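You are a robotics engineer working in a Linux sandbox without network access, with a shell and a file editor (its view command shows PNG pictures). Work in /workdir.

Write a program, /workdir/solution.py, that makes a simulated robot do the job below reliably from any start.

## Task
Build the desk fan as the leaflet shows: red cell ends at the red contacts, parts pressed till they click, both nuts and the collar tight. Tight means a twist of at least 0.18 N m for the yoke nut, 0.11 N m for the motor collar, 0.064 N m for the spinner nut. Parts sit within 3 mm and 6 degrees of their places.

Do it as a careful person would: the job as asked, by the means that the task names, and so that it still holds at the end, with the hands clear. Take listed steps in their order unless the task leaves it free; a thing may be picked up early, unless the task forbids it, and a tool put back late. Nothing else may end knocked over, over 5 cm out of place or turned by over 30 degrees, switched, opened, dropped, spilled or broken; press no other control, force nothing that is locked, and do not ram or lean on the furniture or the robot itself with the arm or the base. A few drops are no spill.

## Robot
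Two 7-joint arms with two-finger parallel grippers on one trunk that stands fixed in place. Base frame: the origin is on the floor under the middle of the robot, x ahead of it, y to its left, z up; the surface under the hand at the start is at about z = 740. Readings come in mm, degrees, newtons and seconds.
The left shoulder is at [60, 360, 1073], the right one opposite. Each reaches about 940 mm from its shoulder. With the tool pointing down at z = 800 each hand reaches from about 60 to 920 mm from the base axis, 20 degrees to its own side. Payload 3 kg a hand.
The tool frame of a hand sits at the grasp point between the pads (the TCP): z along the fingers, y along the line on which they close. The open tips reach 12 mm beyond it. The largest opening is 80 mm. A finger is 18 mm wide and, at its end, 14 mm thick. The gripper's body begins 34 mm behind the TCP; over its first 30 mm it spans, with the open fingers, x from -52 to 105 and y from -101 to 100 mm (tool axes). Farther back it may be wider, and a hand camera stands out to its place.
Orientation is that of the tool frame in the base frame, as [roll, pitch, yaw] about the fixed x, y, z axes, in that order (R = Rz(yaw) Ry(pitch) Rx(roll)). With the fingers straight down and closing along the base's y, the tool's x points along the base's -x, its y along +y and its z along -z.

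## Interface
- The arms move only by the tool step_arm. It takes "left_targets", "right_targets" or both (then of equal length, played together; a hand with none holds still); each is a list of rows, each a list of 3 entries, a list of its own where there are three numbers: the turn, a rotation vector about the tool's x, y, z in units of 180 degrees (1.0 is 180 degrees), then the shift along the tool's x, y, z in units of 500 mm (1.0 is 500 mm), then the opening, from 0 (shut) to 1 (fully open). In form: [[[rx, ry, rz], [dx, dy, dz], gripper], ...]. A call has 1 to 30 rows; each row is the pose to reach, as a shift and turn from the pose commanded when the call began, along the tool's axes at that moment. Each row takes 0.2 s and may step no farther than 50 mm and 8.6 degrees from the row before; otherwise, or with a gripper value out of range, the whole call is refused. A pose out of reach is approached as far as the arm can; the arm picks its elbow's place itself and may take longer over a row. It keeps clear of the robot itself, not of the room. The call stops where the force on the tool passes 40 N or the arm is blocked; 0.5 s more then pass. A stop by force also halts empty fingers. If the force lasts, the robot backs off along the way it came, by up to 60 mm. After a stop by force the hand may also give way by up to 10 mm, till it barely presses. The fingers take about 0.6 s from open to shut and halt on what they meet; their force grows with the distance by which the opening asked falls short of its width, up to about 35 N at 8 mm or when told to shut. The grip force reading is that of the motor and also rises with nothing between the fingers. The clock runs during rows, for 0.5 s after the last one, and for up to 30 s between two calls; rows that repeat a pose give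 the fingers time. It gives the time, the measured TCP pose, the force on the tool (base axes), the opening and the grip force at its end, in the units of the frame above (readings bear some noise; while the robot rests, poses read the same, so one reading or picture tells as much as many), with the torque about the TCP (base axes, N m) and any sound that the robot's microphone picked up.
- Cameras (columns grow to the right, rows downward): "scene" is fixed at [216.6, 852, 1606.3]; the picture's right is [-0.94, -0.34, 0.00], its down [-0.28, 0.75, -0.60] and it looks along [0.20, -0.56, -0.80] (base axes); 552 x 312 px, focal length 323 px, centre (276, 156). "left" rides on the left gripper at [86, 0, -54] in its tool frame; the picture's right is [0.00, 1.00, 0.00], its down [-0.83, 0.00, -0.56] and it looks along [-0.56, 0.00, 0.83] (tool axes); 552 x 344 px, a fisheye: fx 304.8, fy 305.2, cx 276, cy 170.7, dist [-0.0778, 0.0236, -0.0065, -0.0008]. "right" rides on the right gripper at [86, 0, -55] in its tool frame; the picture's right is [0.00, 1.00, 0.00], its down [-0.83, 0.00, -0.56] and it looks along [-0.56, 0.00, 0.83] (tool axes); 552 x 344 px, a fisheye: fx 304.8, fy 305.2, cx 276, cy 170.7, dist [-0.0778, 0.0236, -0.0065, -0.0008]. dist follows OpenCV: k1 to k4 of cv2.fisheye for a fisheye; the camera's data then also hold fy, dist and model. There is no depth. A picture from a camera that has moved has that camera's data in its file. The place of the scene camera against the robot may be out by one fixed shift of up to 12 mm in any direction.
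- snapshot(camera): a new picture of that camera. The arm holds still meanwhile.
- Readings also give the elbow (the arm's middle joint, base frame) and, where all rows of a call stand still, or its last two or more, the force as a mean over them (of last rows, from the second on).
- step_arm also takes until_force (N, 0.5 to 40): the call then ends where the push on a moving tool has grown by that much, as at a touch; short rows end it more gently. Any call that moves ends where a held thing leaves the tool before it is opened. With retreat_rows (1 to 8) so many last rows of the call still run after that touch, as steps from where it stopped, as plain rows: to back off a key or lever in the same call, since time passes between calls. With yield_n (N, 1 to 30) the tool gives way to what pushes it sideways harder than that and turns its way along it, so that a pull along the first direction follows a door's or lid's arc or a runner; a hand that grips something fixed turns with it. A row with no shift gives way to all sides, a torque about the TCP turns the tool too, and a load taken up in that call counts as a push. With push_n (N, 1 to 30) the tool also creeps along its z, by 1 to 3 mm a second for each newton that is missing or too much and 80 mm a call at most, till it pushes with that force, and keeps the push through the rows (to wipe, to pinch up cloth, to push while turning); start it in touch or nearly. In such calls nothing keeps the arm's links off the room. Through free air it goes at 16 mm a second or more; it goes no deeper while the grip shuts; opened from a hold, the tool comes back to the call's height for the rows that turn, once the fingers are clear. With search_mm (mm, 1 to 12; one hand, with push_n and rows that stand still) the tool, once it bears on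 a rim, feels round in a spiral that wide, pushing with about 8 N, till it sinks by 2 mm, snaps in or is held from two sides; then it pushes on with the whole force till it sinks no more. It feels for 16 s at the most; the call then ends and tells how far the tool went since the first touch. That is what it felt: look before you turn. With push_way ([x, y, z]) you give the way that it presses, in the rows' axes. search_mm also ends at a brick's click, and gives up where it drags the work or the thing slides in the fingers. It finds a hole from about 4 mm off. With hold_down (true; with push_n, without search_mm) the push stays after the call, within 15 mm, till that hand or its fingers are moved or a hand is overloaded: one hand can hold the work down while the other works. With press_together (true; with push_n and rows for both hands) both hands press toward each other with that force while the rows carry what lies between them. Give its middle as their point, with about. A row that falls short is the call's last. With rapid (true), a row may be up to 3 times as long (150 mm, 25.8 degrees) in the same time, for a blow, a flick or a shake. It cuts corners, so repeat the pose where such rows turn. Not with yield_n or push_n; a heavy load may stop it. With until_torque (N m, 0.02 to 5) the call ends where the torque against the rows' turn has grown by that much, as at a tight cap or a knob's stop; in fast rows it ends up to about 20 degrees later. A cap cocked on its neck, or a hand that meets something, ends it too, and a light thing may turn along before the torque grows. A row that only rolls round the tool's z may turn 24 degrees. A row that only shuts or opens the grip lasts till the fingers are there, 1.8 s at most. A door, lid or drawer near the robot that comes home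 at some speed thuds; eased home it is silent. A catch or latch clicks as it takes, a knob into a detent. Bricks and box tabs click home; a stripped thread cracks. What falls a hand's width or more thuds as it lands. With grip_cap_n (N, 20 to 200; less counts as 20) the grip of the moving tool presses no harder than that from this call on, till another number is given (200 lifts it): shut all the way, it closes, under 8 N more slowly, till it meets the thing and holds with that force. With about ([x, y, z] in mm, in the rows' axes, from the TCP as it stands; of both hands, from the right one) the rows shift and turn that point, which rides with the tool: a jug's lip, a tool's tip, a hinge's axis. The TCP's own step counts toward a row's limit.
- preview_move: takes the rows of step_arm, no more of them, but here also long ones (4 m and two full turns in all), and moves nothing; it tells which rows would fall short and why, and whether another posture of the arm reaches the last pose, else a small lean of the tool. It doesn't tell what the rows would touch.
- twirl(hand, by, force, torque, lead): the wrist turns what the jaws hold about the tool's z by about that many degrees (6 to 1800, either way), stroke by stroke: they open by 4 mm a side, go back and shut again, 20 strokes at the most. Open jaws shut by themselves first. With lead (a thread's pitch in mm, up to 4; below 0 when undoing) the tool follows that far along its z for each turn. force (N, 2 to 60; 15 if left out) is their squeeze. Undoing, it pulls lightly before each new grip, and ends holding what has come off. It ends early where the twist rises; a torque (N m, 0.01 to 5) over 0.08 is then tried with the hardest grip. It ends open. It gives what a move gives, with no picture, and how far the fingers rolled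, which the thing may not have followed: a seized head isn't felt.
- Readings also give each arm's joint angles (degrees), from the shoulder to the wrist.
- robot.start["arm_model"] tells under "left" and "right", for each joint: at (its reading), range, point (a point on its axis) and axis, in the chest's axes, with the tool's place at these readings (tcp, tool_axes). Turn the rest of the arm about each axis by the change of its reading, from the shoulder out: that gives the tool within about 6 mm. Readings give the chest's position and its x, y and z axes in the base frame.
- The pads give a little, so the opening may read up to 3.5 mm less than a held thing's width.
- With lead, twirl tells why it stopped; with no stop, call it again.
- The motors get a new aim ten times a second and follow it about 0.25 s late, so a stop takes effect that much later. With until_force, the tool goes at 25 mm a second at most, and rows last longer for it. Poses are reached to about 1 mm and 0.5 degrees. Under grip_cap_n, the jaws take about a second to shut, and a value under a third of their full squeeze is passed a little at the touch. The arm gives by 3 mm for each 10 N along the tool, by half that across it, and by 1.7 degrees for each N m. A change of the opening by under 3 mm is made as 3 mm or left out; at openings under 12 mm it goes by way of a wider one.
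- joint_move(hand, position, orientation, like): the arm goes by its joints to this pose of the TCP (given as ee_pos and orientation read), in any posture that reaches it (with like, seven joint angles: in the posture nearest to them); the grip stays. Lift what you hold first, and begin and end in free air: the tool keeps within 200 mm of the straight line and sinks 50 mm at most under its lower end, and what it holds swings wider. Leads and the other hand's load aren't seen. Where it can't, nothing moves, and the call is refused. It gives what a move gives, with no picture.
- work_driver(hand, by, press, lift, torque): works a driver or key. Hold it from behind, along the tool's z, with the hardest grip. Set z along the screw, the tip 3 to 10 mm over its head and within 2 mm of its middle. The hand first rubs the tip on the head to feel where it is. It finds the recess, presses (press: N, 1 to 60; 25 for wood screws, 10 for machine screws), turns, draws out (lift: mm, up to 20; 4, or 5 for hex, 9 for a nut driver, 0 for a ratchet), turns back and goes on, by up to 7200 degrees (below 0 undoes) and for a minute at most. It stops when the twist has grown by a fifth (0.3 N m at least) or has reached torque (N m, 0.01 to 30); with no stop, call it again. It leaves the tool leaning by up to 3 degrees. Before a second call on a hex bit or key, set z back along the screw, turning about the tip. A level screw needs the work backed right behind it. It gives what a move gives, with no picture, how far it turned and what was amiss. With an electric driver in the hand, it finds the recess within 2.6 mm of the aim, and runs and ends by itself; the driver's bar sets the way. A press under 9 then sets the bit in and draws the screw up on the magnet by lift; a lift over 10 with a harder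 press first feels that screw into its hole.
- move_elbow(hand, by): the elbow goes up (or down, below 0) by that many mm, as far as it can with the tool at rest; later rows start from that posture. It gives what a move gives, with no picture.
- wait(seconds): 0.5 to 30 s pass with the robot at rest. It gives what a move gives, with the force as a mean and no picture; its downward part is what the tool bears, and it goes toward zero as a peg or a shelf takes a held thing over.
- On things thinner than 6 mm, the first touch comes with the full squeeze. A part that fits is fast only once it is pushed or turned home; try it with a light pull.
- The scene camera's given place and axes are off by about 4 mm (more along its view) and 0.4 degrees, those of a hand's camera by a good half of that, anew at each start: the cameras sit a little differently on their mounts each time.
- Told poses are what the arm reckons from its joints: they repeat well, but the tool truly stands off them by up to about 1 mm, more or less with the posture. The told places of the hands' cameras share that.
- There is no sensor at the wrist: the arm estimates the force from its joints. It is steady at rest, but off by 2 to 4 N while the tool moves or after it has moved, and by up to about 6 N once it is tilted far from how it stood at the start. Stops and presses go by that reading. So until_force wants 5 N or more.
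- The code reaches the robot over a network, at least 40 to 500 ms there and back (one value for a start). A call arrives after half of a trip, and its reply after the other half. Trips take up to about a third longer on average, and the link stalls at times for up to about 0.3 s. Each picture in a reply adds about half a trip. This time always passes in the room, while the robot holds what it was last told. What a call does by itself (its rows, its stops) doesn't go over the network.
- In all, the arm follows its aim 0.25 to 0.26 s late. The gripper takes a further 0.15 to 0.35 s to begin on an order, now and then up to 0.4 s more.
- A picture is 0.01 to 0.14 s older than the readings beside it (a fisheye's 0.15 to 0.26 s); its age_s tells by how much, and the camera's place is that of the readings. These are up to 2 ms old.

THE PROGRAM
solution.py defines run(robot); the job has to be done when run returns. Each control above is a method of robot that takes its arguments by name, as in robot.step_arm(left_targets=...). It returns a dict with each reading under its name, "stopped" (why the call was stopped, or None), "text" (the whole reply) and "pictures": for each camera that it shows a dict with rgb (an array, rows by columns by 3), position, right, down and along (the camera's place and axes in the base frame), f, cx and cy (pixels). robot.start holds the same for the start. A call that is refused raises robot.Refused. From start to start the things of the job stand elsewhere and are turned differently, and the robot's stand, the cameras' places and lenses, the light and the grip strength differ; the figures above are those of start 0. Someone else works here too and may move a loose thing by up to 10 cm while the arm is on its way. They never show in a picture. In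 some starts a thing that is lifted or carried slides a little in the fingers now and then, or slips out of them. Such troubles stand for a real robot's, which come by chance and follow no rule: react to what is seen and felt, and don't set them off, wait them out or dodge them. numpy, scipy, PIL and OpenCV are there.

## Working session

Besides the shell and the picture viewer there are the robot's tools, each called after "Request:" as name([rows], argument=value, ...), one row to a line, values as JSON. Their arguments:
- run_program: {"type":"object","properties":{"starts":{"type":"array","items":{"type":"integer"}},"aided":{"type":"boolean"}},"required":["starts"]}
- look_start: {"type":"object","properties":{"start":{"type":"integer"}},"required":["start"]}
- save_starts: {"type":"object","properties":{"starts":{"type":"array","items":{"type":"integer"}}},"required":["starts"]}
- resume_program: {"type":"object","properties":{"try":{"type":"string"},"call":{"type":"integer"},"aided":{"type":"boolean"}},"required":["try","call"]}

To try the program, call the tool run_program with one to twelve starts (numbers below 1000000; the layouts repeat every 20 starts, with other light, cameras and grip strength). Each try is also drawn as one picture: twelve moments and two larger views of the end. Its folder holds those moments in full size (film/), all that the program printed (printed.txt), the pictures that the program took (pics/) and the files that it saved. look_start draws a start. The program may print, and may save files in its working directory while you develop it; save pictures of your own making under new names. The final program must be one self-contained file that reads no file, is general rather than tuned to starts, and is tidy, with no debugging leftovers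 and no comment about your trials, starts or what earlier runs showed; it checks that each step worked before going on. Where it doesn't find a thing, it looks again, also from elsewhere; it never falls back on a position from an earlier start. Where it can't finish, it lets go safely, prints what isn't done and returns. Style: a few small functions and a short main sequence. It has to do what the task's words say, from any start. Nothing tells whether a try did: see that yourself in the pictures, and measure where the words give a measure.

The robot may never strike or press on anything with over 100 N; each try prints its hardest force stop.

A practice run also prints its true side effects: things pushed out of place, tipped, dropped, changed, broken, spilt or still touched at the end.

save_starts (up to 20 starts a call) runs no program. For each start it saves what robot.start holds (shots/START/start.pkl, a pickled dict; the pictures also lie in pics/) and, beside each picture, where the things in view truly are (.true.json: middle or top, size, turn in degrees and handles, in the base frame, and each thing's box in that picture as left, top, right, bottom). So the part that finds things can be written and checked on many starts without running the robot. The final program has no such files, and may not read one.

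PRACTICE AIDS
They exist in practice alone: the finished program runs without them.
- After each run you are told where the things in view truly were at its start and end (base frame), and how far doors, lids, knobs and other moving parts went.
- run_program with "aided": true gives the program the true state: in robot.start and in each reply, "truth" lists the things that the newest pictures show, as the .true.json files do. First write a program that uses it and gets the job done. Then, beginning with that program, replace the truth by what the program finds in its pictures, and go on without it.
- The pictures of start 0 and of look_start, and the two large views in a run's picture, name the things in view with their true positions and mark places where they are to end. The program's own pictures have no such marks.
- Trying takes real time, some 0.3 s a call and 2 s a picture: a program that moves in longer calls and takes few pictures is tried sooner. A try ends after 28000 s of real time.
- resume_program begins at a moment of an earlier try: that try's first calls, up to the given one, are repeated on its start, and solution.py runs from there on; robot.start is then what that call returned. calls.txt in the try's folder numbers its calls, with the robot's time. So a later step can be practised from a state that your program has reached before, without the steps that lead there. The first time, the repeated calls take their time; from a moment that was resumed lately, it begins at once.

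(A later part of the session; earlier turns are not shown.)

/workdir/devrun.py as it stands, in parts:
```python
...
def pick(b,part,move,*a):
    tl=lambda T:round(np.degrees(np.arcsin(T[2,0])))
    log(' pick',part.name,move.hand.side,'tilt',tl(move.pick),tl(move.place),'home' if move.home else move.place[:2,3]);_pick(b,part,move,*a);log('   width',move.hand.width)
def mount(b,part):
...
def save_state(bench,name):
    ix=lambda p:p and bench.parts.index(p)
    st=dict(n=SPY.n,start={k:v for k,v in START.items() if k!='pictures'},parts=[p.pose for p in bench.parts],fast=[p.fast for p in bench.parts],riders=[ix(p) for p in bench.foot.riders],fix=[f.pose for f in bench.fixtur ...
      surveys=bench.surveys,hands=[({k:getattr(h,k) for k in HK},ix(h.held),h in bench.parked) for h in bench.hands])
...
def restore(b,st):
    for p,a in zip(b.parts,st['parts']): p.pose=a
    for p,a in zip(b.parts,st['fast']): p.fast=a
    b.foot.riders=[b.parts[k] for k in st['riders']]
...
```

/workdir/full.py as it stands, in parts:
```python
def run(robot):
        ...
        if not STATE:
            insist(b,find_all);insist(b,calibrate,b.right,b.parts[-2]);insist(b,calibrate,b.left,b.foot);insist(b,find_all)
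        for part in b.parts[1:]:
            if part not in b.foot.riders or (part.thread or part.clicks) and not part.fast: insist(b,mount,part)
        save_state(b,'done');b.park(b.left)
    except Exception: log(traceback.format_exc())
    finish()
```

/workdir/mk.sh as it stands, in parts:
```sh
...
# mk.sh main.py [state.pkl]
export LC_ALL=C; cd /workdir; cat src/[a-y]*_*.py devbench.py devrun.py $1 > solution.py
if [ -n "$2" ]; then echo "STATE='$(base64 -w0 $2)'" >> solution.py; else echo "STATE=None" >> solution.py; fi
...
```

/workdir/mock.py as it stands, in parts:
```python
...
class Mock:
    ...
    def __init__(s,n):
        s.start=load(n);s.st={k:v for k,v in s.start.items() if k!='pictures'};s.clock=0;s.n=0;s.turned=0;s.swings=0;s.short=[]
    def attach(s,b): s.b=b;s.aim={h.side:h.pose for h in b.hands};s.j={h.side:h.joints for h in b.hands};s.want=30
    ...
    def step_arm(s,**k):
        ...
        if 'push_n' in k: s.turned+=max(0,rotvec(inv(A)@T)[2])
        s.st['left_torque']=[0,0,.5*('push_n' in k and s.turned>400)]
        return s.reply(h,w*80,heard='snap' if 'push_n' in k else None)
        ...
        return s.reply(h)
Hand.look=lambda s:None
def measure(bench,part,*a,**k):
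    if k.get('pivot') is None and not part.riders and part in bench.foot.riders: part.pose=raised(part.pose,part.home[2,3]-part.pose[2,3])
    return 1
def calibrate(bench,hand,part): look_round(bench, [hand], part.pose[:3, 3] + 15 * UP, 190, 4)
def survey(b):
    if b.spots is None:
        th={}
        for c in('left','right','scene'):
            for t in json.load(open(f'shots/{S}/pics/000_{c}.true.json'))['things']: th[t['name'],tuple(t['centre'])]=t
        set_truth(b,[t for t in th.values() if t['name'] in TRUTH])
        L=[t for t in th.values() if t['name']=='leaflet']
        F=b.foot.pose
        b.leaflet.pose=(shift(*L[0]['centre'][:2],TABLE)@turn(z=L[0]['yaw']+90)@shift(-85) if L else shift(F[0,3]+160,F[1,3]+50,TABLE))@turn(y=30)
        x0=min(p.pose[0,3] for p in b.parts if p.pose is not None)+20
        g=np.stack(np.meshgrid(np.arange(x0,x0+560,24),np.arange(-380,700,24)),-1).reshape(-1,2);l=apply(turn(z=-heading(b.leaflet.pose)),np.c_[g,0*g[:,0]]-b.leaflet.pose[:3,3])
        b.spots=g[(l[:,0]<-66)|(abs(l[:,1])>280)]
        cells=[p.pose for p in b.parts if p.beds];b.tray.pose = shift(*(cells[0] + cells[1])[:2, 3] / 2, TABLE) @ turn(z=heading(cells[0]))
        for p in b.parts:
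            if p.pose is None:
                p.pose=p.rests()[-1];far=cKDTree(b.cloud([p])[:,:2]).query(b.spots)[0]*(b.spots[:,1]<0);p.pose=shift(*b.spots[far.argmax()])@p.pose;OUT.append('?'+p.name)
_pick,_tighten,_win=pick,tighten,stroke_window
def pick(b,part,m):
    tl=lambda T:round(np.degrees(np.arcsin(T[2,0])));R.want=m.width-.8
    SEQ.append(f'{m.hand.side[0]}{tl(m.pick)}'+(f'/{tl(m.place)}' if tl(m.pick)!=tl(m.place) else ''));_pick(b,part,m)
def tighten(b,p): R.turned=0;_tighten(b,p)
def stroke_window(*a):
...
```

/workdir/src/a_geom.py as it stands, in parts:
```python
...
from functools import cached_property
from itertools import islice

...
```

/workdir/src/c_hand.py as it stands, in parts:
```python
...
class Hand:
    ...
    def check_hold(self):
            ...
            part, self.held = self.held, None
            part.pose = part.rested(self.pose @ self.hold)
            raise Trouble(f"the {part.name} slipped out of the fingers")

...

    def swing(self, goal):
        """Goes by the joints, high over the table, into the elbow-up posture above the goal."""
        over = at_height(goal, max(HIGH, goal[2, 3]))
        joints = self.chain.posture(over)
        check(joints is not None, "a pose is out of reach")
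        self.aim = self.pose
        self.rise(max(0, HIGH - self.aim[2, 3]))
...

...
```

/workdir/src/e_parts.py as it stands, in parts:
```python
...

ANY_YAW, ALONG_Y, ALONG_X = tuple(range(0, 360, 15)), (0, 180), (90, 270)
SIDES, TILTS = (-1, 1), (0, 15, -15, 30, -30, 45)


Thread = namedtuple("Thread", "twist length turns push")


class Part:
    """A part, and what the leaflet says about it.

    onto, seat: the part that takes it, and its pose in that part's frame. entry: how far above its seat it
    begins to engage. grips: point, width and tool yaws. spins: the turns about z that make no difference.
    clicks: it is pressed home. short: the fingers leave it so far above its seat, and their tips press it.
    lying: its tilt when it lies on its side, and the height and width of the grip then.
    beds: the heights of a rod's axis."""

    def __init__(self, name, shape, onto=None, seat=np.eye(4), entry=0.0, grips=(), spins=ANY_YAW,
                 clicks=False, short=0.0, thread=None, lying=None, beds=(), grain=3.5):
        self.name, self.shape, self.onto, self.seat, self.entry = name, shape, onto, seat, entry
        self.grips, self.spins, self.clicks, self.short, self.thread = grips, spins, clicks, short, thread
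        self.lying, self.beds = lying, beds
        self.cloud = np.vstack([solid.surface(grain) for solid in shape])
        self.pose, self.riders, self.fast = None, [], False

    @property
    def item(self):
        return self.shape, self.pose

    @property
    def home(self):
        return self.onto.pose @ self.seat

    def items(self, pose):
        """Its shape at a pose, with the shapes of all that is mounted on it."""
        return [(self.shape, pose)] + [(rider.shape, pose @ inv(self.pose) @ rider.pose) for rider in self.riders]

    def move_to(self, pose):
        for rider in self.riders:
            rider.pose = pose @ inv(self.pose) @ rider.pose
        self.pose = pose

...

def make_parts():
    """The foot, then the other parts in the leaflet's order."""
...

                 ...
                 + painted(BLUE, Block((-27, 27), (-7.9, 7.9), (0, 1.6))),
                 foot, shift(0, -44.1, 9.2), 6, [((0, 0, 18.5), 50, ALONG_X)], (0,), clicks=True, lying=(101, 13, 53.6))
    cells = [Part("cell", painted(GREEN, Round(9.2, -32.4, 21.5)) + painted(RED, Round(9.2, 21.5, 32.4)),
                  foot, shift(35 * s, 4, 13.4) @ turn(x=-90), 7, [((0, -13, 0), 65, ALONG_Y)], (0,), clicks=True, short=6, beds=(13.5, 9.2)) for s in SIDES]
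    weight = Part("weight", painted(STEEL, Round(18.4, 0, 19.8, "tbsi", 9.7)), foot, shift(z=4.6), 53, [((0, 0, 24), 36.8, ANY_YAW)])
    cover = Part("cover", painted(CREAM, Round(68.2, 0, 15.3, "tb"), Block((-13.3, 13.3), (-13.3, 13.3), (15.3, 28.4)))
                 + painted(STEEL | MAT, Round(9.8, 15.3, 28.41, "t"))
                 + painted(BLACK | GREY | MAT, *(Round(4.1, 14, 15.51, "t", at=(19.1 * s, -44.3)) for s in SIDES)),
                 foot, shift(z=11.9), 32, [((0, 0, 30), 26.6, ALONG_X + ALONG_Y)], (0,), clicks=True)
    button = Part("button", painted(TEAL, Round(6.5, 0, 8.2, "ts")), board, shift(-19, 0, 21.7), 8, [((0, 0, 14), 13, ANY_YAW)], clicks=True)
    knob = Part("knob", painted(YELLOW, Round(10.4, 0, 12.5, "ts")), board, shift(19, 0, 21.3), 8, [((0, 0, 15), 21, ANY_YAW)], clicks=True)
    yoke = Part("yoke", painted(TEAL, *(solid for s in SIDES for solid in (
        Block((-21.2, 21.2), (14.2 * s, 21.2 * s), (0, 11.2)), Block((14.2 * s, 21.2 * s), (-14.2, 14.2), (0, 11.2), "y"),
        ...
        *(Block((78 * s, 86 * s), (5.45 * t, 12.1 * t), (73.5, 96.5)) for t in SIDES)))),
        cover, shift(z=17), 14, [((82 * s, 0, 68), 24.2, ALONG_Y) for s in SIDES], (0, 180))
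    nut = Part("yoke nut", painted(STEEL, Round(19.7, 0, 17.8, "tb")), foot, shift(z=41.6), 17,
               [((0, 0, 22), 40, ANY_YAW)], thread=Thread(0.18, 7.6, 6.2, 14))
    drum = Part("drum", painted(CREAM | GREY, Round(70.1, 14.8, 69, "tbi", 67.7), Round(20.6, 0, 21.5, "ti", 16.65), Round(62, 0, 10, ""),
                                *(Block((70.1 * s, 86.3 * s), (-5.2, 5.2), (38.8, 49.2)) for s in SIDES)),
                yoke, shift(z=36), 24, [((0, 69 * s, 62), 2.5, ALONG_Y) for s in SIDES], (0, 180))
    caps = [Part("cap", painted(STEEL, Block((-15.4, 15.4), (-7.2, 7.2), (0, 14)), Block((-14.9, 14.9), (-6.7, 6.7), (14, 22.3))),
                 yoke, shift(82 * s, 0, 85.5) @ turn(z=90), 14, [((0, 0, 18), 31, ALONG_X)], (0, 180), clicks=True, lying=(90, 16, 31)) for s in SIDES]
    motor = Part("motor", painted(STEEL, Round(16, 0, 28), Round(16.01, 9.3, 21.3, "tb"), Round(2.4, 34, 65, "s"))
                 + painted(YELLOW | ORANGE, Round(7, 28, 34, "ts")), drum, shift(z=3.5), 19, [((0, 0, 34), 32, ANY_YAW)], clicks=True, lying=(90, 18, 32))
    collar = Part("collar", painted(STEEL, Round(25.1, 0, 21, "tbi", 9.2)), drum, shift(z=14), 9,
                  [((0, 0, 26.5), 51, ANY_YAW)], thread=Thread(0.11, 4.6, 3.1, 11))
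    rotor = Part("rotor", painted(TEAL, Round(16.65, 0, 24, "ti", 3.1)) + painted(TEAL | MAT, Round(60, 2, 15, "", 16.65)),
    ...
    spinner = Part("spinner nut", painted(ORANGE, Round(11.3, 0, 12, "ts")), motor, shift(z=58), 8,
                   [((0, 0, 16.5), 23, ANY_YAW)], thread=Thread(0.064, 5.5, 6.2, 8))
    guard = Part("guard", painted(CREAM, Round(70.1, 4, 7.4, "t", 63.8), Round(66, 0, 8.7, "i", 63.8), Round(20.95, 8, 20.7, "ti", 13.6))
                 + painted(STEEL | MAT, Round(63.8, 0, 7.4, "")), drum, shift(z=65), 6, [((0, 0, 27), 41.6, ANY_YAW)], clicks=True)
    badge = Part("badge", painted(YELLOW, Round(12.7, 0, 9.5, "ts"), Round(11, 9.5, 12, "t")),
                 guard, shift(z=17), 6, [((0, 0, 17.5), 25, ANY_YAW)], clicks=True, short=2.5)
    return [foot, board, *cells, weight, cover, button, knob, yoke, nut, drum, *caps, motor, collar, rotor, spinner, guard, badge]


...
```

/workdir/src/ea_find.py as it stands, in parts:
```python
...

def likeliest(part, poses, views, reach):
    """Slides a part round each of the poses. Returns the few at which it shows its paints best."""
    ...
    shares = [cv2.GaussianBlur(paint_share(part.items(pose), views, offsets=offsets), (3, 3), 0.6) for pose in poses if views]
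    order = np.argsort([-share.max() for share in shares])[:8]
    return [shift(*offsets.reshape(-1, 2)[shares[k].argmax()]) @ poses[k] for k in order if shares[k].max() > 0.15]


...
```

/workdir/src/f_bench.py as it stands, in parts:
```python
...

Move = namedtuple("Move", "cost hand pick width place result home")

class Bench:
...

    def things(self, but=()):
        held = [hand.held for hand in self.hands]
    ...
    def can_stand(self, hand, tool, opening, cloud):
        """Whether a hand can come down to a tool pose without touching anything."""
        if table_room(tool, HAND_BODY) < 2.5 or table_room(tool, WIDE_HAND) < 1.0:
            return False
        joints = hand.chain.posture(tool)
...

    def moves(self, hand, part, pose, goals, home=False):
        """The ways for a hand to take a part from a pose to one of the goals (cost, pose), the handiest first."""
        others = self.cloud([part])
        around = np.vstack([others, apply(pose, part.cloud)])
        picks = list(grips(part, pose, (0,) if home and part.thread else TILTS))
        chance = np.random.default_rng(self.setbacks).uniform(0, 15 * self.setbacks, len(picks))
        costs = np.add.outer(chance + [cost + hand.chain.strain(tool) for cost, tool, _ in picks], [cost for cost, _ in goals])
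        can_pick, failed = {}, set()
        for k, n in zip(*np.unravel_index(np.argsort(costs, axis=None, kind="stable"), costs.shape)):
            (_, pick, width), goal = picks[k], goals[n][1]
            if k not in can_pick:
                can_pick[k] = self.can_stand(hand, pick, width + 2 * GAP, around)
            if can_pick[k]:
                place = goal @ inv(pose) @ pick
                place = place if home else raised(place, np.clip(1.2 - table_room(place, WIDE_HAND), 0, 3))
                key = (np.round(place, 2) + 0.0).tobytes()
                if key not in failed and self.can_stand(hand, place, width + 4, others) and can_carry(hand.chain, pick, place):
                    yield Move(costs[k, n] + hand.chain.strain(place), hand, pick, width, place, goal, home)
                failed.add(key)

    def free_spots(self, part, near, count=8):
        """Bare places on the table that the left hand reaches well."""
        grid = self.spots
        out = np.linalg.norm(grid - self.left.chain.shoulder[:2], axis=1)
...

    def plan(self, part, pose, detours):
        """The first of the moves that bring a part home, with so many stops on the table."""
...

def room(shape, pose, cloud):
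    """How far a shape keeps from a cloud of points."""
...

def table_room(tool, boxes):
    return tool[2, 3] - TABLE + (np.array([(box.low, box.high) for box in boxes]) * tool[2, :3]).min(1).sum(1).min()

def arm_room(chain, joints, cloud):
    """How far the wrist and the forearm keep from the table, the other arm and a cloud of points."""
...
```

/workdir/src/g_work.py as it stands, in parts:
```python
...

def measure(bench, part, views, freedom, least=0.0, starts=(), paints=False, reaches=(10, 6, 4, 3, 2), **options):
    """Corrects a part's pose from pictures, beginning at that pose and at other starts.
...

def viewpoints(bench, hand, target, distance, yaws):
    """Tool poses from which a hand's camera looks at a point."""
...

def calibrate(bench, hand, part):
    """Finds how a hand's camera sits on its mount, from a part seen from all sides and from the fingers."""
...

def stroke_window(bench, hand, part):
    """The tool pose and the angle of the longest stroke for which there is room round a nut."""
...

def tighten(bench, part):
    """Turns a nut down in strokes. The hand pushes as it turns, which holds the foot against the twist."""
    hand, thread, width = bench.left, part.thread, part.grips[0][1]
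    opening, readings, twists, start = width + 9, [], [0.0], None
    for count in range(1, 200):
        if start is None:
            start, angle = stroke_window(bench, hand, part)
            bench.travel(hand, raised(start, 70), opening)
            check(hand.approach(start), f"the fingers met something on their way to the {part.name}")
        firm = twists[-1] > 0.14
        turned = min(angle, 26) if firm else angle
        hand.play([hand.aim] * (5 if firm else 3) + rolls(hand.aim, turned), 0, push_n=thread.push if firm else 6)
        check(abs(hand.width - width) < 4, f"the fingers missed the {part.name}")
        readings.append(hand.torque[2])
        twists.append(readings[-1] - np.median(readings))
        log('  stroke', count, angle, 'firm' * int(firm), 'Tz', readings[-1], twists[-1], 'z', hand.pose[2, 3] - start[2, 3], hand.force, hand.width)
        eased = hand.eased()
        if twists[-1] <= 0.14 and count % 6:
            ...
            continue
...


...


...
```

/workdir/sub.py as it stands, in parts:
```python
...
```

```bash
cd /workdir; mkdir -p old/src_ctx6 && cp src/* old/src_ctx6/ && cat > ed1.py <<'E'
from sub import sub
import re
def between(f,a,b,new):
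    p='/workdir/src/'+f;s=open(p).read();i=s.index(a);j=s.index(b,i) if b else len(s);open(p,'w').write(s[:i]+new+s[j:])
# ---- geom
sub('a_geom.py','from itertools import islice','from itertools import islice, product')
# ---- hand
sub('c_hand.py','''            part.pose = part.rested(self.pose @ self.hold)
''','''            part.pose, part.tumbled = part.rested(self.pose @ self.hold), True
''')
sub('c_hand.py','''    def swing(self, goal):
        """Goes by the joints, high over the table, into the elbow-up posture above the goal."""
        over = at_height(goal, max(HIGH, goal[2, 3]))
        joints = self.chain.posture(over)
        check(joints is not None, "a pose is out of reach")
''','''    def hover(self, goal):
        """Brings what it holds exactly to a pose. The arm ignores tiny steps, so it corrects in little hops."""
        self.lower(goal @ inv(self.hold))
        for _ in range(4):
            miss = (goal - self.pose @ self.hold)[:2, 3]
            if np.hypot(*miss) < 0.3:
                break
            aim = shift(*0.7 * miss) @ self.aim
            self.play([raised(aim, 6), raised(aim, 6), raised(aim, 3), aim])

    def swing(self, goal):
        """Goes by the joints, high over the table, into the elbow-up posture above the goal."""
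        top = at_height(goal, max(HIGH, goal[2, 3]))
        over = next((tool for tool in [top, *between(top, upright(top))] if self.chain.posture(tool) is not None), None)
        check(over is not None, "a pose is out of reach")
        joints = self.chain.posture(over)
''')
# ---- parts
between('e_parts.py','ANY_YAW, ALONG_Y','def make_parts','''ANY_YAW, ALONG_Y, ALONG_X = tuple(range(0, 360, 15)), (0, 180), (90, 270)
SIDES, TILTS = (-1, 1), (0, 15, -15, 30, -30, 45)

# The twist that is tight, the thread's length and turns, and the push that keeps the foot from turning along.
Thread = namedtuple("Thread", "twist length turns push")
# The grip along x for tipping a part, the turns about x in which it can rest, and how many are likely without a fall.
Side = namedtuple("Side", "point width tilts usual", defaults=((0, 90, 180), 1))


class Part:
    """A part, and what the leaflet says about it.

    onto, seat: the part that takes it, and its pose in that part's frame. entry: how far above its seat it
    begins to engage. grips: point, width and tool yaws. spins: the turns about z that make no difference.
    press: the hardest push with which it is to be clicked home. short: the fingers leave it so far above
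    its seat, and their tips press it. beds: the heights at which the axis of a rod may lie."""

    def __init__(self, name, shape, onto=None, seat=np.eye(4), entry=0.0, grips=(), spins=ANY_YAW,
                 press=0, short=0.0, thread=None, side=None, beds=(), grain=3.5):
        self.name, self.shape, self.onto, self.seat, self.entry = name, shape, onto, seat, entry
        self.grips, self.spins, self.press, self.short, self.thread = grips, spins, press, short, thread
        self.side, self.beds = side, beds
        self.hangs = any(np.hypot(*point[:2]) > 40 for point, _, _ in grips)
        self.cloud = np.vstack([solid.surface(grain) for solid in shape])
        self.pose, self.riders = None, []
        self.fast, self.tumbled, self.turned = False, False, 0.0

    @property
    def item(self):
        return self.shape, self.pose

    @property
    def home(self):
        return self.onto.pose @ self.seat

    def items(self, pose):
        """Its shape at a pose, with the shapes of all that is mounted on it."""
        return [(self.shape, pose)] + [(rider.shape, pose @ inv(self.pose) @ rider.pose) for rider in self.riders]

    def points(self):
        return np.vstack([apply(part.pose, part.cloud) for part in (self, *self.riders)])

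    def move_to(self, pose):
        for rider in self.riders:
            rider.pose = pose @ inv(self.pose) @ rider.pose
        self.pose = pose

    def stage(self, pose):
        """0 where it stands, 1 on its side, 2 upside down."""
        return int(lean(pose) + 45) // 90 if self.side else 0

    def rested(self, pose):
        """The same pose, but just touching the table."""
        return raised(pose, TABLE - apply(pose, self.cloud)[:, 2].min())

    def attitudes(self):
        """The ways in which it may rest on the table, but for its place and yaw."""
        if self.beds:
            return [shift(z=TABLE + bed) @ turn(x=-90) for bed in self.beds]
        tilts = self.side.tilts[:None if self.tumbled else self.side.usual] if self.side else (0,)
        return [self.rested(turn(x=tilt)) for tilt in tilts]

    def rests(self):
        """The ways in which it may rest on the table, in small steps of yaw."""
        step = 6 if self.cloud[:, 0].max() > 60 else 15
        return [turn(z=yaw) @ attitude for attitude in self.attitudes()
                for yaw in range(0, 360 // len(self.spins) if abs(attitude[2, 2]) > 0.9 else 360, step)]

    def nearest_rest(self, pose):
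        rests = [shift(*pose[:2, 3]) @ turn(z=heading(pose)) @ attitude for attitude in self.attitudes()]
        return min(rests, key=lambda rest: apart(rest, pose) + angle_between(rest, pose))

    def is_aloft(self):
        """Whether it lies on something else than the table."""
        rest = self.nearest_rest(self.pose)
        return apart(rest, self.pose) > 3.5 or angle_between(rest, self.pose) > 8

    def settle(self):
        if not self.is_aloft():
            self.move_to(self.nearest_rest(self.pose))


''')
for a,b in [
 ('(0,), clicks=True, lying=(101, 13, 53.6))','(0,), press=30,\n                 side=Side((0, 0, 13), 53.6, (0, 101, -101), 3))'),
 ('shift(35 * s, 4, 13.4) @ turn(x=-90), 7, [((0, -13, 0), 65, ALONG_Y)], (0,), clicks=True, short=6, beds=(13.5, 9.2)) for s in SIDES]',
  'shift(35 * s, 4, 14.7) @ turn(x=-90), 7, [((0, -13, 0), 65, ALONG_Y)], (0,),\n                  press=30, short=5, beds=(13.5, 9.2)) for s in SIDES]'),
 ('foot, shift(z=4.6), 53, [((0, 0, 24), 36.8, ANY_YAW)])','foot, shift(z=4.6), 53,\n                  [((0, 0, 24), 36.8, ANY_YAW)], side=Side((0, 0, 15), 36.8, (0, 90)))'),
 ('[((0, 0, 30), 26.6, ALONG_X + ALONG_Y)], (0,), clicks=True)','[((0, 0, 31.5), 26.6, ALONG_X + ALONG_Y)], (0,), press=30)'),
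 ('shift(-19, 0, 21.7), 8, [((0, 0, 14), 13, ANY_YAW)], clicks=True)','shift(-19, 0, 21.7), 8,\n                  [((0, 0, 14), 13, ANY_YAW)], press=30, side=Side((0, 5.5, 8), 13))'),
 ('shift(19, 0, 21.3), 8, [((0, 0, 15), 21, ANY_YAW)], clicks=True)','shift(19, 0, 21.3), 8,\n                [((0, 0, 15), 21, ANY_YAW)], press=30, side=Side((0, 3, 11), 21))'),
 ('[((82 * s, 0, 68), 24.2, ALONG_Y) for s in SIDES], (0, 180))','[((82 * s, 0, 68), 24.2, (90 - 90 * s,)) for s in SIDES], (0, 180),\n        side=Side((82, 0, 60), 8, (0, 96)))'),
 ('thread=Thread(0.18, 7.6, 6.2, 14))','thread=Thread(0.18, 7.0, 6.2, 14), side=Side((0, 0, 14), 40, (0, 90)))'),
 ('2.5, ALONG_Y) for s in SIDES], (0, 180))','2.5, ALONG_Y) for s in SIDES], (0, 180), press=30)'),
 ('(0, 180), clicks=True, lying=(90, 16, 31)) for s in SIDES]','(0, 180), press=18,\n                 side=Side((0, 0, 16), 31, usual=2)) for s in SIDES]'),
 ('19, [((0, 0, 34), 32, ANY_YAW)], clicks=True, lying=(90, 18, 32))','19,\n                 [((0, 0, 34), 32, ANY_YAW)], press=30, side=Side((0, 0, 18), 32, (0, 90), 2))'),
 ('thread=Thread(0.11, 4.6, 3.1, 11))','thread=Thread(0.11, 4.2, 3.1, 11), side=Side((0, 0, 14), 51))'),
 ('thread=Thread(0.064, 5.5, 6.2, 8))','thread=Thread(0.064, 6.5, 6.2, 8), side=Side((0, 3, 11), 23))'),
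 ('41.6, ANY_YAW)], clicks=True)','41.6, ANY_YAW)], press=30)'),
 ('25, ANY_YAW)], clicks=True, short=2.5)','25, ANY_YAW)], press=30, short=2.5, side=Side((0, 2, 10), 25))'),
 ]: sub('e_parts.py',a,b)
# ---- find
sub('ea_find.py','def likeliest(part, poses, views, reach):','def likeliest(part, poses, views, reach, count=8):')
sub('ea_find.py','for share in shares])[:8]','for share in shares])[:count]')
# ---- bench
sub('f_bench.py','Move = namedtuple("Move", "cost hand pick width place result home")','''# A part's pose before it is taken, the tool's pose and the width there, the part's pose when let go and at rest.
Move = namedtuple("Move", "cost hand source pick width goal result home")
GAP = 5.0''')
between('f_bench.py','    def moves(','    def free_spots','''    def moves(self, hand, part, pose, goals, home=False):
        """The ways for a hand to take a part from a pose to one of the goals (cost, pose let go, pose at rest)."""
        others = self.cloud([part])
        around = np.vstack([others, apply(pose, part.cloud)])
        picks = list(grips(part, pose, (0,) if home and part.thread else TILTS))
        holds = np.array([inv(source) @ tool for _, source, tool, _ in picks])
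        places = np.array([goal for _, goal, _ in goals]).reshape(-1, 4, 4) @ holds[:, None]
        drops = too_low(places)
        chance = np.random.default_rng(self.setbacks).uniform(0, 15 * self.setbacks, len(picks))
        costs = np.add.outer(chance + [cost + hand.chain.strain(tool) for cost, _, tool, _ in picks], [goal[0] for goal in goals]) + 25 * drops
        can_pick, tried = {}, set()
        for k, n in zip(*np.unravel_index(np.argsort(costs, axis=None, kind="stable"), costs.shape)):
            _, source, pick, width = picks[k]
            if k not in can_pick:
                can_pick[k] = self.can_stand(hand, pick, width + 2 * GAP, around)
            if can_pick[k] and drops[k, n] < 8:
                place = raised(places[k, n], drops[k, n])
                key = (np.round(place, 2) + 0.0).tobytes()
                if key not in tried and self.can_stand(hand, place, width + 4, others) and can_carry(hand.chain, pick, place):
                    yield Move(costs[k, n] + hand.chain.strain(place), hand, source, pick, width, *goals[n][1:], home)
                tried.add(key)

''')
between('f_bench.py','    def plan(','def room(','''    def put_downs(self, part, pose, tip=False):
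        """The handiest moves that set a part on a free spot, as it lies or tipped by a quarter turn toward standing."""
        rest = part.nearest_rest(pose)
        rest = part.rested(turn(z=-heading(rest)) @ shift(*-rest[:3, 3]) @ rest)
        leaning = [(0, rest)]
        if tip:
            tilt, way = (0, np.sign(rest[2, 1])) if part.stage(pose) == 1 else (part.side.tilts[1], 1)
            rest = part.rested(turn(x=tilt))
            leaning = [(20 * left, part.rested(turn(x=tilt + way * left))) for left in (6, 12, 18, 24)]
        spots = [(15 * rank + abs(yaw) / 10, shift(*spot) @ turn(z=heading(pose) + yaw))
                 for rank, spot in enumerate(self.free_spots(part, pose)) for yaw in range(-180, 180, 30)]
        goals = [(far + awkward, spot @ attitude, spot @ rest) for far, spot in spots for awkward, attitude in leaning]
        for hand in self.hands:
            yield from handiest(self.moves(hand, part, pose, goals))

    def onward(self, part, pose):
        """The handiest moves that bring a part on: to its seat if it stands, else toward standing."""
        if part.stage(pose):
            return self.put_downs(part, pose, tip=True)
        homes = [raised(part.home, part.short) @ turn(z=spin) for spin in part.spins]
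        return handiest(self.moves(self.left, part, pose, [(0, home, home) for home in homes], home=True))

    def plan(self, part):
        """The next move for a part: one that brings it to its seat, or after which it can be brought on."""
        for moves in ([] if part.is_aloft() else self.onward(part, part.pose), self.put_downs(part, part.pose)):
            for move in moves:
                if move.home or any(self.onward(part, move.result)):
                    return move
        raise Trouble(f"there is no way to grip the {part.name}")


def handiest(moves):
    return sorted(islice(moves, 14), key=lambda move: move.cost)


def can_carry(chain, pick, place):
    return chain.route(chain.posture(pick), pick, place, max(pick[2, 3], place[2, 3]) + 90) is not None


def grips(part, pose, tilts):
    """Each way to grip a part: its cost, the part's pose or one that looks the same, the tool's pose, the width."""
    stage = part.stage(pose)
    choices = [(part.side.point, part.side.width, ALONG_X)] if stage else part.grips
    sources = [pose @ turn(z=spin) for spin in (part.spins[::2] if stage == 2 else (0,))]
    for source, tilt, (point, width, yaws) in product(sources, tilts, choices):
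        corner = 12 * np.cos(np.radians(tilt)) + 9 * abs(np.sin(np.radians(tilt)))
        for yaw in yaws:
            tool = shift(*apply(source, point)) @ turn(z=heading(source) + yaw) @ turn(y=tilt) @ DOWN
            yield 3 * abs(tilt), source, raised(tool, max(corner - 12, TABLE + 1.5 + corner - tool[2, 3])), width


''')
between('f_bench.py','def table_room(','def arm_room','''def table_room(tools, boxes):
    corners = np.array([(box.low, box.high) for box in boxes])
    return tools[..., 2, 3] - TABLE + (corners * tools[..., None, None, 2, :3]).min(-2).sum(-1).min(-1)


def too_low(tools):
    """By how much tool poses have to be raised to keep the hand off the table."""
    return np.maximum(0, np.maximum(1.2 - table_room(tools, WIDE_HAND), 2.7 - table_room(tools, HAND_BODY)))


''')
sub('f_bench.py','''        if table_room(tool, HAND_BODY) < 2.5 or table_room(tool, WIDE_HAND) < 1.0:
''','''        if too_low(tool) > 0.2:
''')
E
python3 ed1.py; grep -n "free_spots" -A12 src/f_bench.py | head -20
```

```text
96:    def free_spots(self, part, near, count=8):
97-        """Bare places on the table that the left hand reaches well."""
98-        grid = self.spots
99-        out = np.linalg.norm(grid - self.left.chain.shoulder[:2], axis=1)
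100-        cloud, radius = self.cloud([part]), np.linalg.norm(part.cloud[:, :2], axis=1).max()
101-        gap = cKDTree(cloud[:, :2]).query(grid)[0] - radius
102-        cost = np.linalg.norm(grid - near[:2, 3], axis=1) / 3 + np.abs(out - 560) / 2 - 2 * np.minimum(gap, 70)
103-        spots = []
104-        for k in np.argsort(cost):
105-            if gap[k] > 22 and 400 < out[k] < 740 and all(np.linalg.norm(grid[k] - spot) > 65 for spot in spots):
106-                spots.append(grid[k])
107-        return spots[:count]
108-
--
119:                 for rank, spot in enumerate(self.free_spots(part, pose)) for yaw in range(-180, 180, 30)]
120-        goals = [(far + awkward, spot @ attitude, spot @ rest) for far, spot in spots for awkward, attitude in leaning]
121-        for hand in self.hands:
122-            yield from handiest(self.moves(hand, part, pose, goals))
123-
124-    def onward(self, part, pose):
```

```bash
cd /workdir; cat > ed2.py <<'E'
from sub import sub
def between(f,a,b,new):
    p='/workdir/src/'+f;s=open(p).read();i=s.index(a);j=s.index(b,i) if b else len(s);open(p,'w').write(s[:i]+new+s[j:])
sub('e_parts.py','step = 6 if self.cloud[:, 0].max() > 60 else 15','step = 6 if self.cloud[:, 0].max() > 60 and self.spins != ANY_YAW else 15')
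between('g_work.py','def measure(','def viewpoints','''def measure(bench, part, views, freedom, least=0.0, starts=(), reaches=(10, 6, 4, 3, 2), loyalty=1.0, **options):
    """Corrects a part's pose from pictures, beginning at that pose and at other starts.

    The fit that shows most of the part's edges and paints counts. Returns that score, which has to reach the least."""
    others = [thing.item for thing in bench.things([part, *part.riders]) if apart(thing.pose, part.pose) < 250]
    fits = []
    for start in (part.pose, *starts):
        motion, edges = fit(part.items(start), views, freedom, others, reaches=reaches, **options)
        fits.append((edges * np.sqrt(paint_share(part.items(motion @ start), views, others)), motion @ start))
    score, pose = max(fits, key=lambda entry: entry[0] * (loyalty if entry is fits[0] else 1))
    check(score >= least, f"the {part.name} is not where it should be")
    part.move_to(pose)
    return score


def leeway(part, spread, lift=0.0):
    """The freedom of a part that slides and turns on the table, or in all ways if it lies on something else.
    With lift, several views also tell its height."""
    loose = spread * part.is_aloft()
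    return spread, spread, max(lift, loose), loose, loose, spread * (len(part.rests()) > 1)


''')
between('g_work.py','def calibrate(','def stroke_window','''def calibrate(bench, hand, parts):
    """Finds how a hand's camera sits on its mount, from one of some parts seen from all sides and from the fingers."""
    part = parts[bench.setbacks % len(parts)]
    check(part.pose is not None, f"the {part.name} was not found")
    views = look_round(bench, [hand], part.pose[:3, 3] + 15 * UP, 190, 4)
    loose = 2.5, 2.5, 2.5, 0.3, 0.3, 0.3
    measure(bench, part, views, leeway(part, 5), mount_freedom=loose, reaches=(16, 12, 8))
    measure(bench, part, views[::2], leeway(part, 3), starts=all_rests(part))
    measure(bench, part, views, leeway(part, 3), 0.55 - 0.03 * bench.setbacks, mount_freedom=loose, reaches=(8, 6, 4, 3, 2, 2))
    hand.mount_error = inv(views[0].told) @ views[0].pose


def inspect(bench, part):
    """Looks closely at the foot or a loose part, to be sure that it is there and how it lies."""
    check(part.pose is not None, f"the {part.name} was not found")
    points = part.points()
    middle, size = (points.min(0) + points.max(0)) / 2, np.ptp(points, axis=0).max()
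    views = look_round(bench, bench.hands, middle, 130 + size / 2, 3 if len(part.attitudes()) > 1 else 2)
    starts = likeliest(part, all_rests(part), views, 9, 8 if part.riders else 16)
    measure(bench, part, views, leeway(part, 5), 0.25, starts, reaches=(14, 9, 5, 3, 2))
    measure(bench, part, views, leeway(part, 1, 0.5), reaches=(4, 3, 2))
    part.settle()


def follow_foot(bench, views, turned=0.0):
    """Finds the foot with all that is on it again, after it may have slid a little or turned clockwise."""
    starts = [bench.foot.pose @ turn(z=-angle) for angle in np.arange(6, turned + 3, 6)]
    measure(bench, bench.foot, views, leeway(bench.foot, 3, 0.5 * (len(views) > 1)), 0.22, starts, reaches=(12, 8, 5, 3, 2))
    bench.foot.settle()


def regard(bench, hand):
    """Takes a picture and finds how the held part sits in the fingers now. It may have slid, or swung if it hangs aside."""
    part, view = hand.held, hand.look()
    part.pose, view.load = hand.pose @ hand.hold, ()
    starts = [raised(part.pose, z) for z in (-4, 4)]
    starts += [hand.pose @ turn(y=angle) @ hand.hold for angle in (-12, -8, -4, 4, 8, 12) if part.hangs]
    measure(bench, part, [view], (0.1, 0.2, 0.5, 0.1, 0.25 + 2 * part.hangs, 0.1), 0.22, starts, loyalty=1.2, pivot=upright(hand.pose))
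    hand.hold = inv(hand.pose) @ part.pose
    view.load = hand.load()
    return view


# ---------------------------------------------------------------- taking and putting down

def pick(bench, part, move):
    hand, grip, part.pose = move.hand, inv(move.source) @ move.pick, move.source
    bench.travel(hand, raised(move.pick, 55), move.width + 2 * GAP)
    from_above = hand.look()
    measure(bench, part, [from_above], leeway(part, 2), 0.25)
    tool = part.pose @ grip
    hand.approach(tool)
    check(apart(hand.pose, tool) < 2.5, f"the fingers met something on their way to the {part.name}")
    measure(bench, part, [from_above, hand.look()], leeway(part, 1, 0.5), reaches=(5, 3, 2))
    hand.grip(0)
    check(0.8 * move.width - 1 < hand.width < move.width + 2.5, f"the fingers missed the {part.name}")
    pivot = shift(*part.pose[:3, 3] - hand.pose[:3, 3]) @ upright(hand.pose)
    measure(bench, part, [hand.look()], np.multiply(leeway(part, 1, 1), (0.25, 1, 0.25, 1, 1, 1)), reaches=(6, 4, 3, 2), pivot=pivot)
    hand.held, hand.hold, hand.held_width = part, inv(hand.pose) @ part.pose, hand.width
    hand.way_back = move._replace(goal=part.pose, result=part.pose, home=False)
    hand.rise(30)


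def release(hand):
    hand.held = None
    hand.go(hand.eased())
    hand.grip(max(hand.width + 7, 14))
    hand.rise(40)


def put_down(bench, move):
    hand, part = move.hand, move.hand.held
    tool = move.goal @ inv(hand.hold)
    tool = raised(tool, too_low(tool))
    bench.travel(hand, raised(tool, 25))
    hand.approach(tool)
    part.pose = move.result
    release(hand)


def fetch(bench, part):
    """Takes a part with the left hand as it is needed, if need be by way of other places on the table."""
    for _ in range(7):
        inspect(bench, part)
        move = bench.plan(part)
        pick(bench, part, move)
        if move.home:
            return move
        put_down(bench, move)
    raise Trouble(f"the {part.name} would not stand up")


# ---------------------------------------------------------------- mounting

ASIDES = (0, 0), (0, 0), (1, 0), (-1, 0), (0, 0.9), (0, -0.9), (2, 0), (-2, 0), (1, 1), (-1, -1), (1, -1), (-1, 1)


def line_up(bench, part, seat, aside):
    """Brings the held part to hover over its seat, or a little aside. Returns its pose on that seat."""
    hand, views = bench.left, []
    for height in (65, 15):
        bench.travel(hand, raised(part.onto.pose @ seat, part.entry + height) @ inv(hand.hold))
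        views.append(regard(bench, hand))
    measure(bench, bench.foot, views, (0.5, 0.5, 0.2, 0, 0, 0.3), 0.25, reaches=(7, 5, 3, 2))
    goal = part.onto.pose @ seat
    hand.hover(shift(*upright(hand.pose)[:2, :2] @ aside, part.entry + 2) @ goal)
    return goal


def sink(bench, part, goal):
    """Lowers the hovering part with no more than a light push. Tells whether it went in."""
    hand, within = bench.left, 3.5 if part.press else 2
    gap = lambda: (hand.pose @ hand.hold - goal)[2, 3]
    hand.lower(raised(hand.aim, -gap() - (0 if part.short else 1 if part.hangs else 3)), 7)
    if part.hangs:
        regard(bench, hand)
    before = np.inf
    while not part.hangs and within < gap() < before - 0.8:
        before = gap()
        hand.push(9)
    log('  gap', part.name, gap(), (hand.pose @ hand.hold - goal)[:2, 3], lean(inv(goal) @ hand.pose @ hand.hold), hand.force, hand.clicks)
    return gap() <= within and lean(inv(goal) @ hand.pose @ hand.hold) < 3


def press(hand, part):
    """Pushes harder and harder until there is a click, and tells whether there was."""
    for force in range(12, part.press + 1, 6):
        hand.push(force)
        if hand.clicks:
            return True
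    hand.rise(-2)
    return hand.clicks > 0


def set_in(bench, part, move):
    """Sets the held part on its seat, or on the start of its thread, and presses it home if the fingers can."""
    hand, seat = bench.left, inv(part.onto.pose) @ move.goal
    hand.clicks = 0
    for aside in ASIDES:
        goal = raised(line_up(bench, part, seat, aside), part.thread.length if part.thread else 0)
        went_in = sink(bench, part, goal)
        if went_in and part.press and not part.short and not part.hangs:
            went_in = press(hand, part)
            log('  pressed', part.name, (hand.pose @ hand.hold - goal)[2, 3], hand.force, hand.clicks)
        if went_in or hand.clicks and part.press:
            part.pose = raised(goal, -part.short)
            bench.foot.riders.append(part)
            release(hand)
            part.fast = part.press > 0 and hand.clicks > 0
            return
        hand.rise(part.entry + 10)
    raise Trouble(f"the {part.name} does not go in")


def check_seat(bench, part, condition, trouble):
    """A part that isn't on its seat as it should be counts as loose again, to be found and set in anew."""
    if not condition:
        bench.foot.riders.remove(part)
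        part.tumbled = True
        raise Trouble(trouble)


def press_home(bench, part):
    """Presses a part that lies on its seat till it clicks: a wide one with the palm, others with the shut fingers."""
    hand, cloud = bench.left, bench.cloud([part])
    reach, opening, yaws, tilts = (-34.5, 60, ALONG_X, TILTS[:1]) if part.hangs else (12, 0, ANY_YAW, TILTS[:3])
    spot = shift(*part.home[:2, 3], part.points()[:, 2].max() + reach)
    tools = [spot @ turn(z=heading(part.pose) + yaw) @ turn(y=tilt) @ DOWN for tilt in tilts for yaw in yaws]
    tools.sort(key=lambda tool: hand.chain.strain(tool) + 3 * angle_between(tool, upright(tool)) + angle_between(tool, hand.pose) / 10)
    tool = next((tool for tool in tools if bench.can_stand(hand, tool, opening, cloud)), None)
    check(tool is not None, f"there is no room to press the {part.name}")
    bench.travel(hand, raised(tool, part.short + 15), opening)
    hand.lower(raised(tool, -2), 7)
    log('  touch', part.name, hand.pose[2, 3] - tool[2, 3], hand.force, hand.clicks)
    part.fast = hand.pose[2, 3] - tool[2, 3] < part.short + 5 and press(hand, part)
    log('  pressed', part.name, hand.pose[2, 3] - tool[2, 3], hand.force, hand.clicks)
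    hand.rise(60)
    check_seat(bench, part, part.fast, f"the {part.name} did not click")


''')
between('g_work.py','def tighten(',None,'''def tighten(bench, part):
    """Turns a nut down in strokes. The hand pushes as it turns, which holds the foot against the twist."""
    hand, thread, width = bench.left, part.thread, part.grips[0][1]
    opening, readings, twists, start = width + 9, [], [0.0], None
    for count in range(1, 200):
        if start is None:
            start, angle = stroke_window(bench, hand, part)
            bench.travel(hand, raised(start, 70), opening)
            check(hand.approach(start), f"the fingers met something on their way to the {part.name}")
        firm = twists[-1] > 0.14
        turned = min(angle, 26) if firm else angle
        hand.play([hand.aim] * (5 if firm else 3) + rolls(hand.aim, turned), 0, push_n=thread.push if firm else 6)
        check(abs(hand.width - width) < 4, f"the fingers missed the {part.name}")
        part.turned += turned / 360
        readings.append(hand.torque[2])
        twists.append(readings[-1] - np.median(readings))
        log('  stroke', count, angle, 'firm' * int(firm), 'Tz', readings[-1], twists[-1], 'z', hand.pose[2, 3] - start[2, 3], hand.force, hand.width)
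        eased = hand.eased()
        if twists[-1] <= 0.14 and count % 6:
            back = rolls(eased, -turned)
            hand.play([eased] * 2 + back + between(back[-1], start), [0] + [opening] * (len(back) + 1 + len(between(back[-1], start))))
            continue
        hand.play([eased] * 2, [0, opening])
        height, start = look_at_nut(bench, hand, part, turned if twists[-1] > 0.14 else 0), None
        log('  height', height, part.turned); truth(part.name, 'foot')
        if min(twists[-3:-1]) > 0.14 and min(twists[-2:]) > thread.twist + 0.12:
            part.fast = part.turned > 0.6 * thread.turns
            return check(part.fast, f"the {part.name} is tight too early")
        check(count * angle < 1.5 * thread.turns * 360 + 200, f"the {part.name} does not get tight")


def confirm(bench, part):
    """Looks at the fan as it is now, to follow the foot and to see that a part that is still free is on its seat."""
    target = np.r_[bench.foot.pose[:2, 3], bench.foot.points()[:, 2].max() - 25]
    views = look_round(bench, [bench.left], target, 185, 2)
    follow_foot(bench, views)
    if not part.fast:
        height = part.pose[2, 3]
        score = measure(bench, part, views, (0.5, 0.5, 1, 0, 0, 1.0 * (part.spins != ANY_YAW)), reaches=(5, 3, 2))
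        log('  seat', part.name, (inv(part.home) @ part.pose)[:3, 3], round(wrap(heading(inv(part.home) @ part.pose), 180), 1))
        check_seat(bench, part, score > 0.22, f"the {part.name} is not on its seat")
        part.pose = at_height(part.pose, height)


def mount(bench, part):
    if bench.setbacks:
        inspect(bench, bench.foot)
    if part not in bench.foot.riders:
        set_in(bench, part, fetch(bench, part))
    if part.press and not part.fast:
        press_home(bench, part)
    confirm(bench, part)
    if part.thread and not part.fast:
        tighten(bench, part)
        part.pose = part.home
        confirm(bench, part)
''')
sub('z_main.py','insist(bench, calibrate, bench.right, bench.parts[-2])','insist(bench, calibrate, bench.right, bench.named("guard", "cover", "foot"))')
sub('z_main.py','insist(bench, calibrate, bench.left, bench.foot)','insist(bench, calibrate, bench.left, bench.named("foot"))')
sub('f_bench.py','''    def things(self''','''    def named(self, *names):
        return [part for name in names for part in self.parts if part.name == name]

    def things(self''')
sub('full.py',"insist(b,calibrate,b.right,b.parts[-2]);insist(b,calibrate,b.left,b.foot)","insist(b,calibrate,b.right,b.named('guard','cover','foot'));insist(b,calibrate,b.left,b.named('foot'))")
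sub('full.py',"(part.thread or part.clicks)","(part.thread or part.press)")
sub('full.py',"""        save_state(b,'done');b.park(b.left)
    except Exception: log(traceback.format_exc())
""","""        save_state(b,'done')
    except Trouble as t: print('Not done from',part.name if 'part' in dir() else 'start',t)
    except Exception: log(traceback.format_exc());print('crash')
    for step in (let_go, lambda bench: bench.park(bench.left)):
        with suppress(Trouble, robot.Refused): step(b)
""")
sub('devrun.py',"tl(move.pick),tl(move.place),'home' if move.home else move.place[:2,3])","tl(move.pick),tl(move.goal@inv(move.source)@move.pick),'stage',part.stage(move.source),'home' if move.home else move.goal[:2,3])")
sub('devrun.py',"fast=[p.fast for p in bench.parts]","fast=[(p.fast,p.tumbled,p.turned) for p in bench.parts]")
sub('devrun.py',"for p,a in zip(b.parts,st['fast']): p.fast=a","for p,a in zip(b.parts,st['fast']): p.fast,p.tumbled,p.turned=a if isinstance(a,tuple) else (a,False,0)")
E
python3 ed2.py; sed -n '/^def all_rests/,/^def calibrate/p' src/g_work.py
```

```text
def all_rests(part):
    """All ways in which a part may rest where it is."""
    middle = span(apply(part.pose, part.cloud))[0]
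    return [shift(*(middle - span(apply(rest, part.cloud))[0])) @ rest for rest in part.rests()]


def calibrate(bench, hand, parts):
```

```bash
cd /workdir; python3 - <<'E'
from sub import sub
sub('g_work.py','''        hand.rise(part.entry + 10)
''','')
s=open('mock.py').read()
i=s.index('Hand.look=lambda');j=s.index('_pick,_tighten,_win')
s=s[:i]+'''Hand.look=lambda s:None
def measure(bench,part,*a,**k): return 1
def regard(b,h): return None
def likeliest(*a): return []
def calibrate(bench,hand,parts): look_round(bench, [hand], parts[bench.setbacks%len(parts)].pose[:3, 3] + 15 * UP, 190, 4)
def displace(b,p,rng,pose,far,out=False):
    for _ in range(300):
        a=rng.uniform(0,6.3) if not out else np.radians(b.left.chain.bearing(p.pose))+rng.normal(0,.5+_/50);q=shift(far*np.cos(a),far*np.sin(a))@pose
        if cKDTree(b.cloud([p])[:,:2]).query(apply(q,p.cloud)[:,:2])[0].min()>15 and np.linalg.norm(b.spots-q[:2,3],axis=1).min()<50: p.pose=q;return
def survey(b):
    if b.spots is None:
        poses,b.leaflet.pose,b.spots=pickle.load(open(f'data/lay{S}.pkl','rb'))
        for p,q in zip(b.parts,poses): p.pose=q;p.settle()
        cells=[p.pose for p in b.parts if p.beds];b.tray.pose = shift(*(cells[0] + cells[1])[:2, 3] / 2, TABLE) @ turn(z=heading(cells[0]))
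        rng=np.random.default_rng(S+int(os.environ.get('SEED',0))*100)
        if os.environ.get('F'): displace(b,b.foot,rng,b.foot.pose,100,True)
        if os.environ.get('T'):
          for p in b.parts[1:]:
            p.tumbled=True;A=p.attitudes();k=len(A)-1 if p.beds else rng.integers(len(A)>1,len(A))
            displace(b,p,rng,shift(*p.pose[:2,3])@turn(z=rng.uniform(0,360))@A[k],rng.uniform(20,100))
'''+s[j:]
s=s.replace("""SEQ.append(f'{m.hand.side[0]}{tl(m.pick)}'+(f'/{tl(m.place)}' if tl(m.pick)!=tl(m.place) else ''));""","""pl=m.goal@inv(m.source)@m.pick;SEQ.append(f'{m.hand.side[0]}{tl(m.pick)}'+(f'/{tl(pl)}' if tl(m.pick)!=tl(pl) else '')+(f'd{too_low(pl):.0f}' if too_low(pl)>2 else ''));""")
s=s.replace("insist(b,calibrate,b.right,b.parts[-2]);insist(b,calibrate,b.left,b.foot)","insist(b,calibrate,b.right,b.named('guard','cover','foot'));insist(b,calibrate,b.left,b.named('foot'))")
s=s.replace("s.turned>400","s.turned>s.need").replace("def tighten(b,p): R.turned=0;","def tighten(b,p): R.turned=0;R.need=p.thread.turns*230;").replace("s.swings=0;","s.swings=0;s.need=1e9;")
open('mock.py','w').write(s)
E
time python3 mock.py 0 10
```

```text
0 r619 t1426 sw5 cpu45 board:l0>l-30/53d4>l15 yoke nut:l0>w26(11s) cap:l-30/54d4>l0 cap:r30>l0 motor:l-30/54>l0 collar:l-30>l0>w70(8s) spinner nut:l0>w70
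10 r439 t1479 sw11 cpu64 board:l45/-32>l0 cell:l30>l15 cell:l30>l15 weight:l15 cover:l30 button:FAIL>!there is no way to grip the button(24s) yoke nut:l0>w26(11s) cap:l-15 motor:l-30/54>l0 collar:l0>w70 spinner nut:l0>w70
real	1m49.943s
user	1m48.637s
sys	0m0.217s
```

```bash
cd /workdir; (python3 mock.py 1 2 3 4 5 6 7 8 9 11 12 13 14 15 16 17 18 19 > v/m0.txt 2>&1 &) ; cat > dbg.py <<'E'
import sys
S_=int(sys.argv[1]);name=sys.argv[2];sys.argv=sys.argv[:1]
exec(open('mock.py').read())
S=S_;R=Mock(S);b=Bench(R);R.attach(b);survey(b)
for p in b.parts[1:]:
    if p.name==name: break
    p.pose=p.home;b.foot.riders.append(p)
print(p.pose[:3,3],'foot',b.foot.pose[:3,3],heading(b.foot.pose),'r',[np.linalg.norm(p.pose[:2,3]-h.chain.shoulder[:2]).round() for h in b.hands])
for q in b.things([p]):
    d=cKDTree(q.points()[:,:2]).query(p.points()[:,:2])[0].min()
    if d<90: print(' near',q.name,d.round(),q.points()[:,2].max().round())
cl=b.cloud()
def why(h,tool,op,cl):
    j=h.chain.posture(tool)
    return 'low' if too_low(tool)>.2 else 'ik' if h.chain.slack(j)<5 else 'up' if h.chain.slack(h.chain.solve(raised(tool,70),j))<3 else 'arm' if arm_room(h.chain,j,cl)<=10 else 'hit' if not comes_down(tool,op,cl) else 'ok'
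from collections import Counter
for h in b.hands:
    for t in TILTS: print(h.side,t,dict(Counter(why(h,tool,w+10,cl) for c,s,tool,w in grips(p,p.pose,(t,)))))
for t in TILTS: print('home',t,dict(Counter(why(b.left,tool,w+4,b.cloud([p])) for sp in p.spins[:2] for c,s,tool,w in grips(p,raised(p.home,p.short)@turn(z=sp),(t,)))))
E
python3 dbg.py 10 button
```

```text
[598.23 271.38 740.4 ] foot [458.78 175.32 740.4 ] -105.78892346493267 r [np.float64(545.0), np.float64(830.0)]
 near knob 76.0 753.0
 near drum 66.0 809.0
 near leaflet 33.0 998.0
left 0 {'hit': 21, 'ik': 3}
left 15 {'hit': 22, 'ik': 2}
left -15 {'hit': 20, 'ik': 4}
left 30 {'arm': 8, 'hit': 14, 'ik': 2}
left -30 {'hit': 11, 'ik': 5, 'arm': 8}
left 45 {'arm': 10, 'hit': 9, 'ik': 5}
right 0 {'ik': 24}
right 15 {'ik': 23, 'hit': 1}
right -15 {'ik': 23, 'hit': 1}
right 30 {'ik': 19, 'hit': 5}
right -30 {'hit': 7, 'ik': 17}
right 45 {'ik': 19, 'hit': 4, 'arm': 1}
home 0 {'ok': 44, 'ik': 4}
home 15 {'ok': 42, 'ik': 4, 'up': 2}
home -15 {'ok': 40, 'ik': 8}
home 30 {'ok': 36, 'ik': 12}
home -30 {'hit': 6, 'ok': 18, 'ik': 24}
home 45 {'ok': 22, 'hit': 14, 'ik': 12}
```

```bash
cd /workdir; sleep 420; cat v/m0.txt | cut -c1-420
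```

```text
(no output)
```

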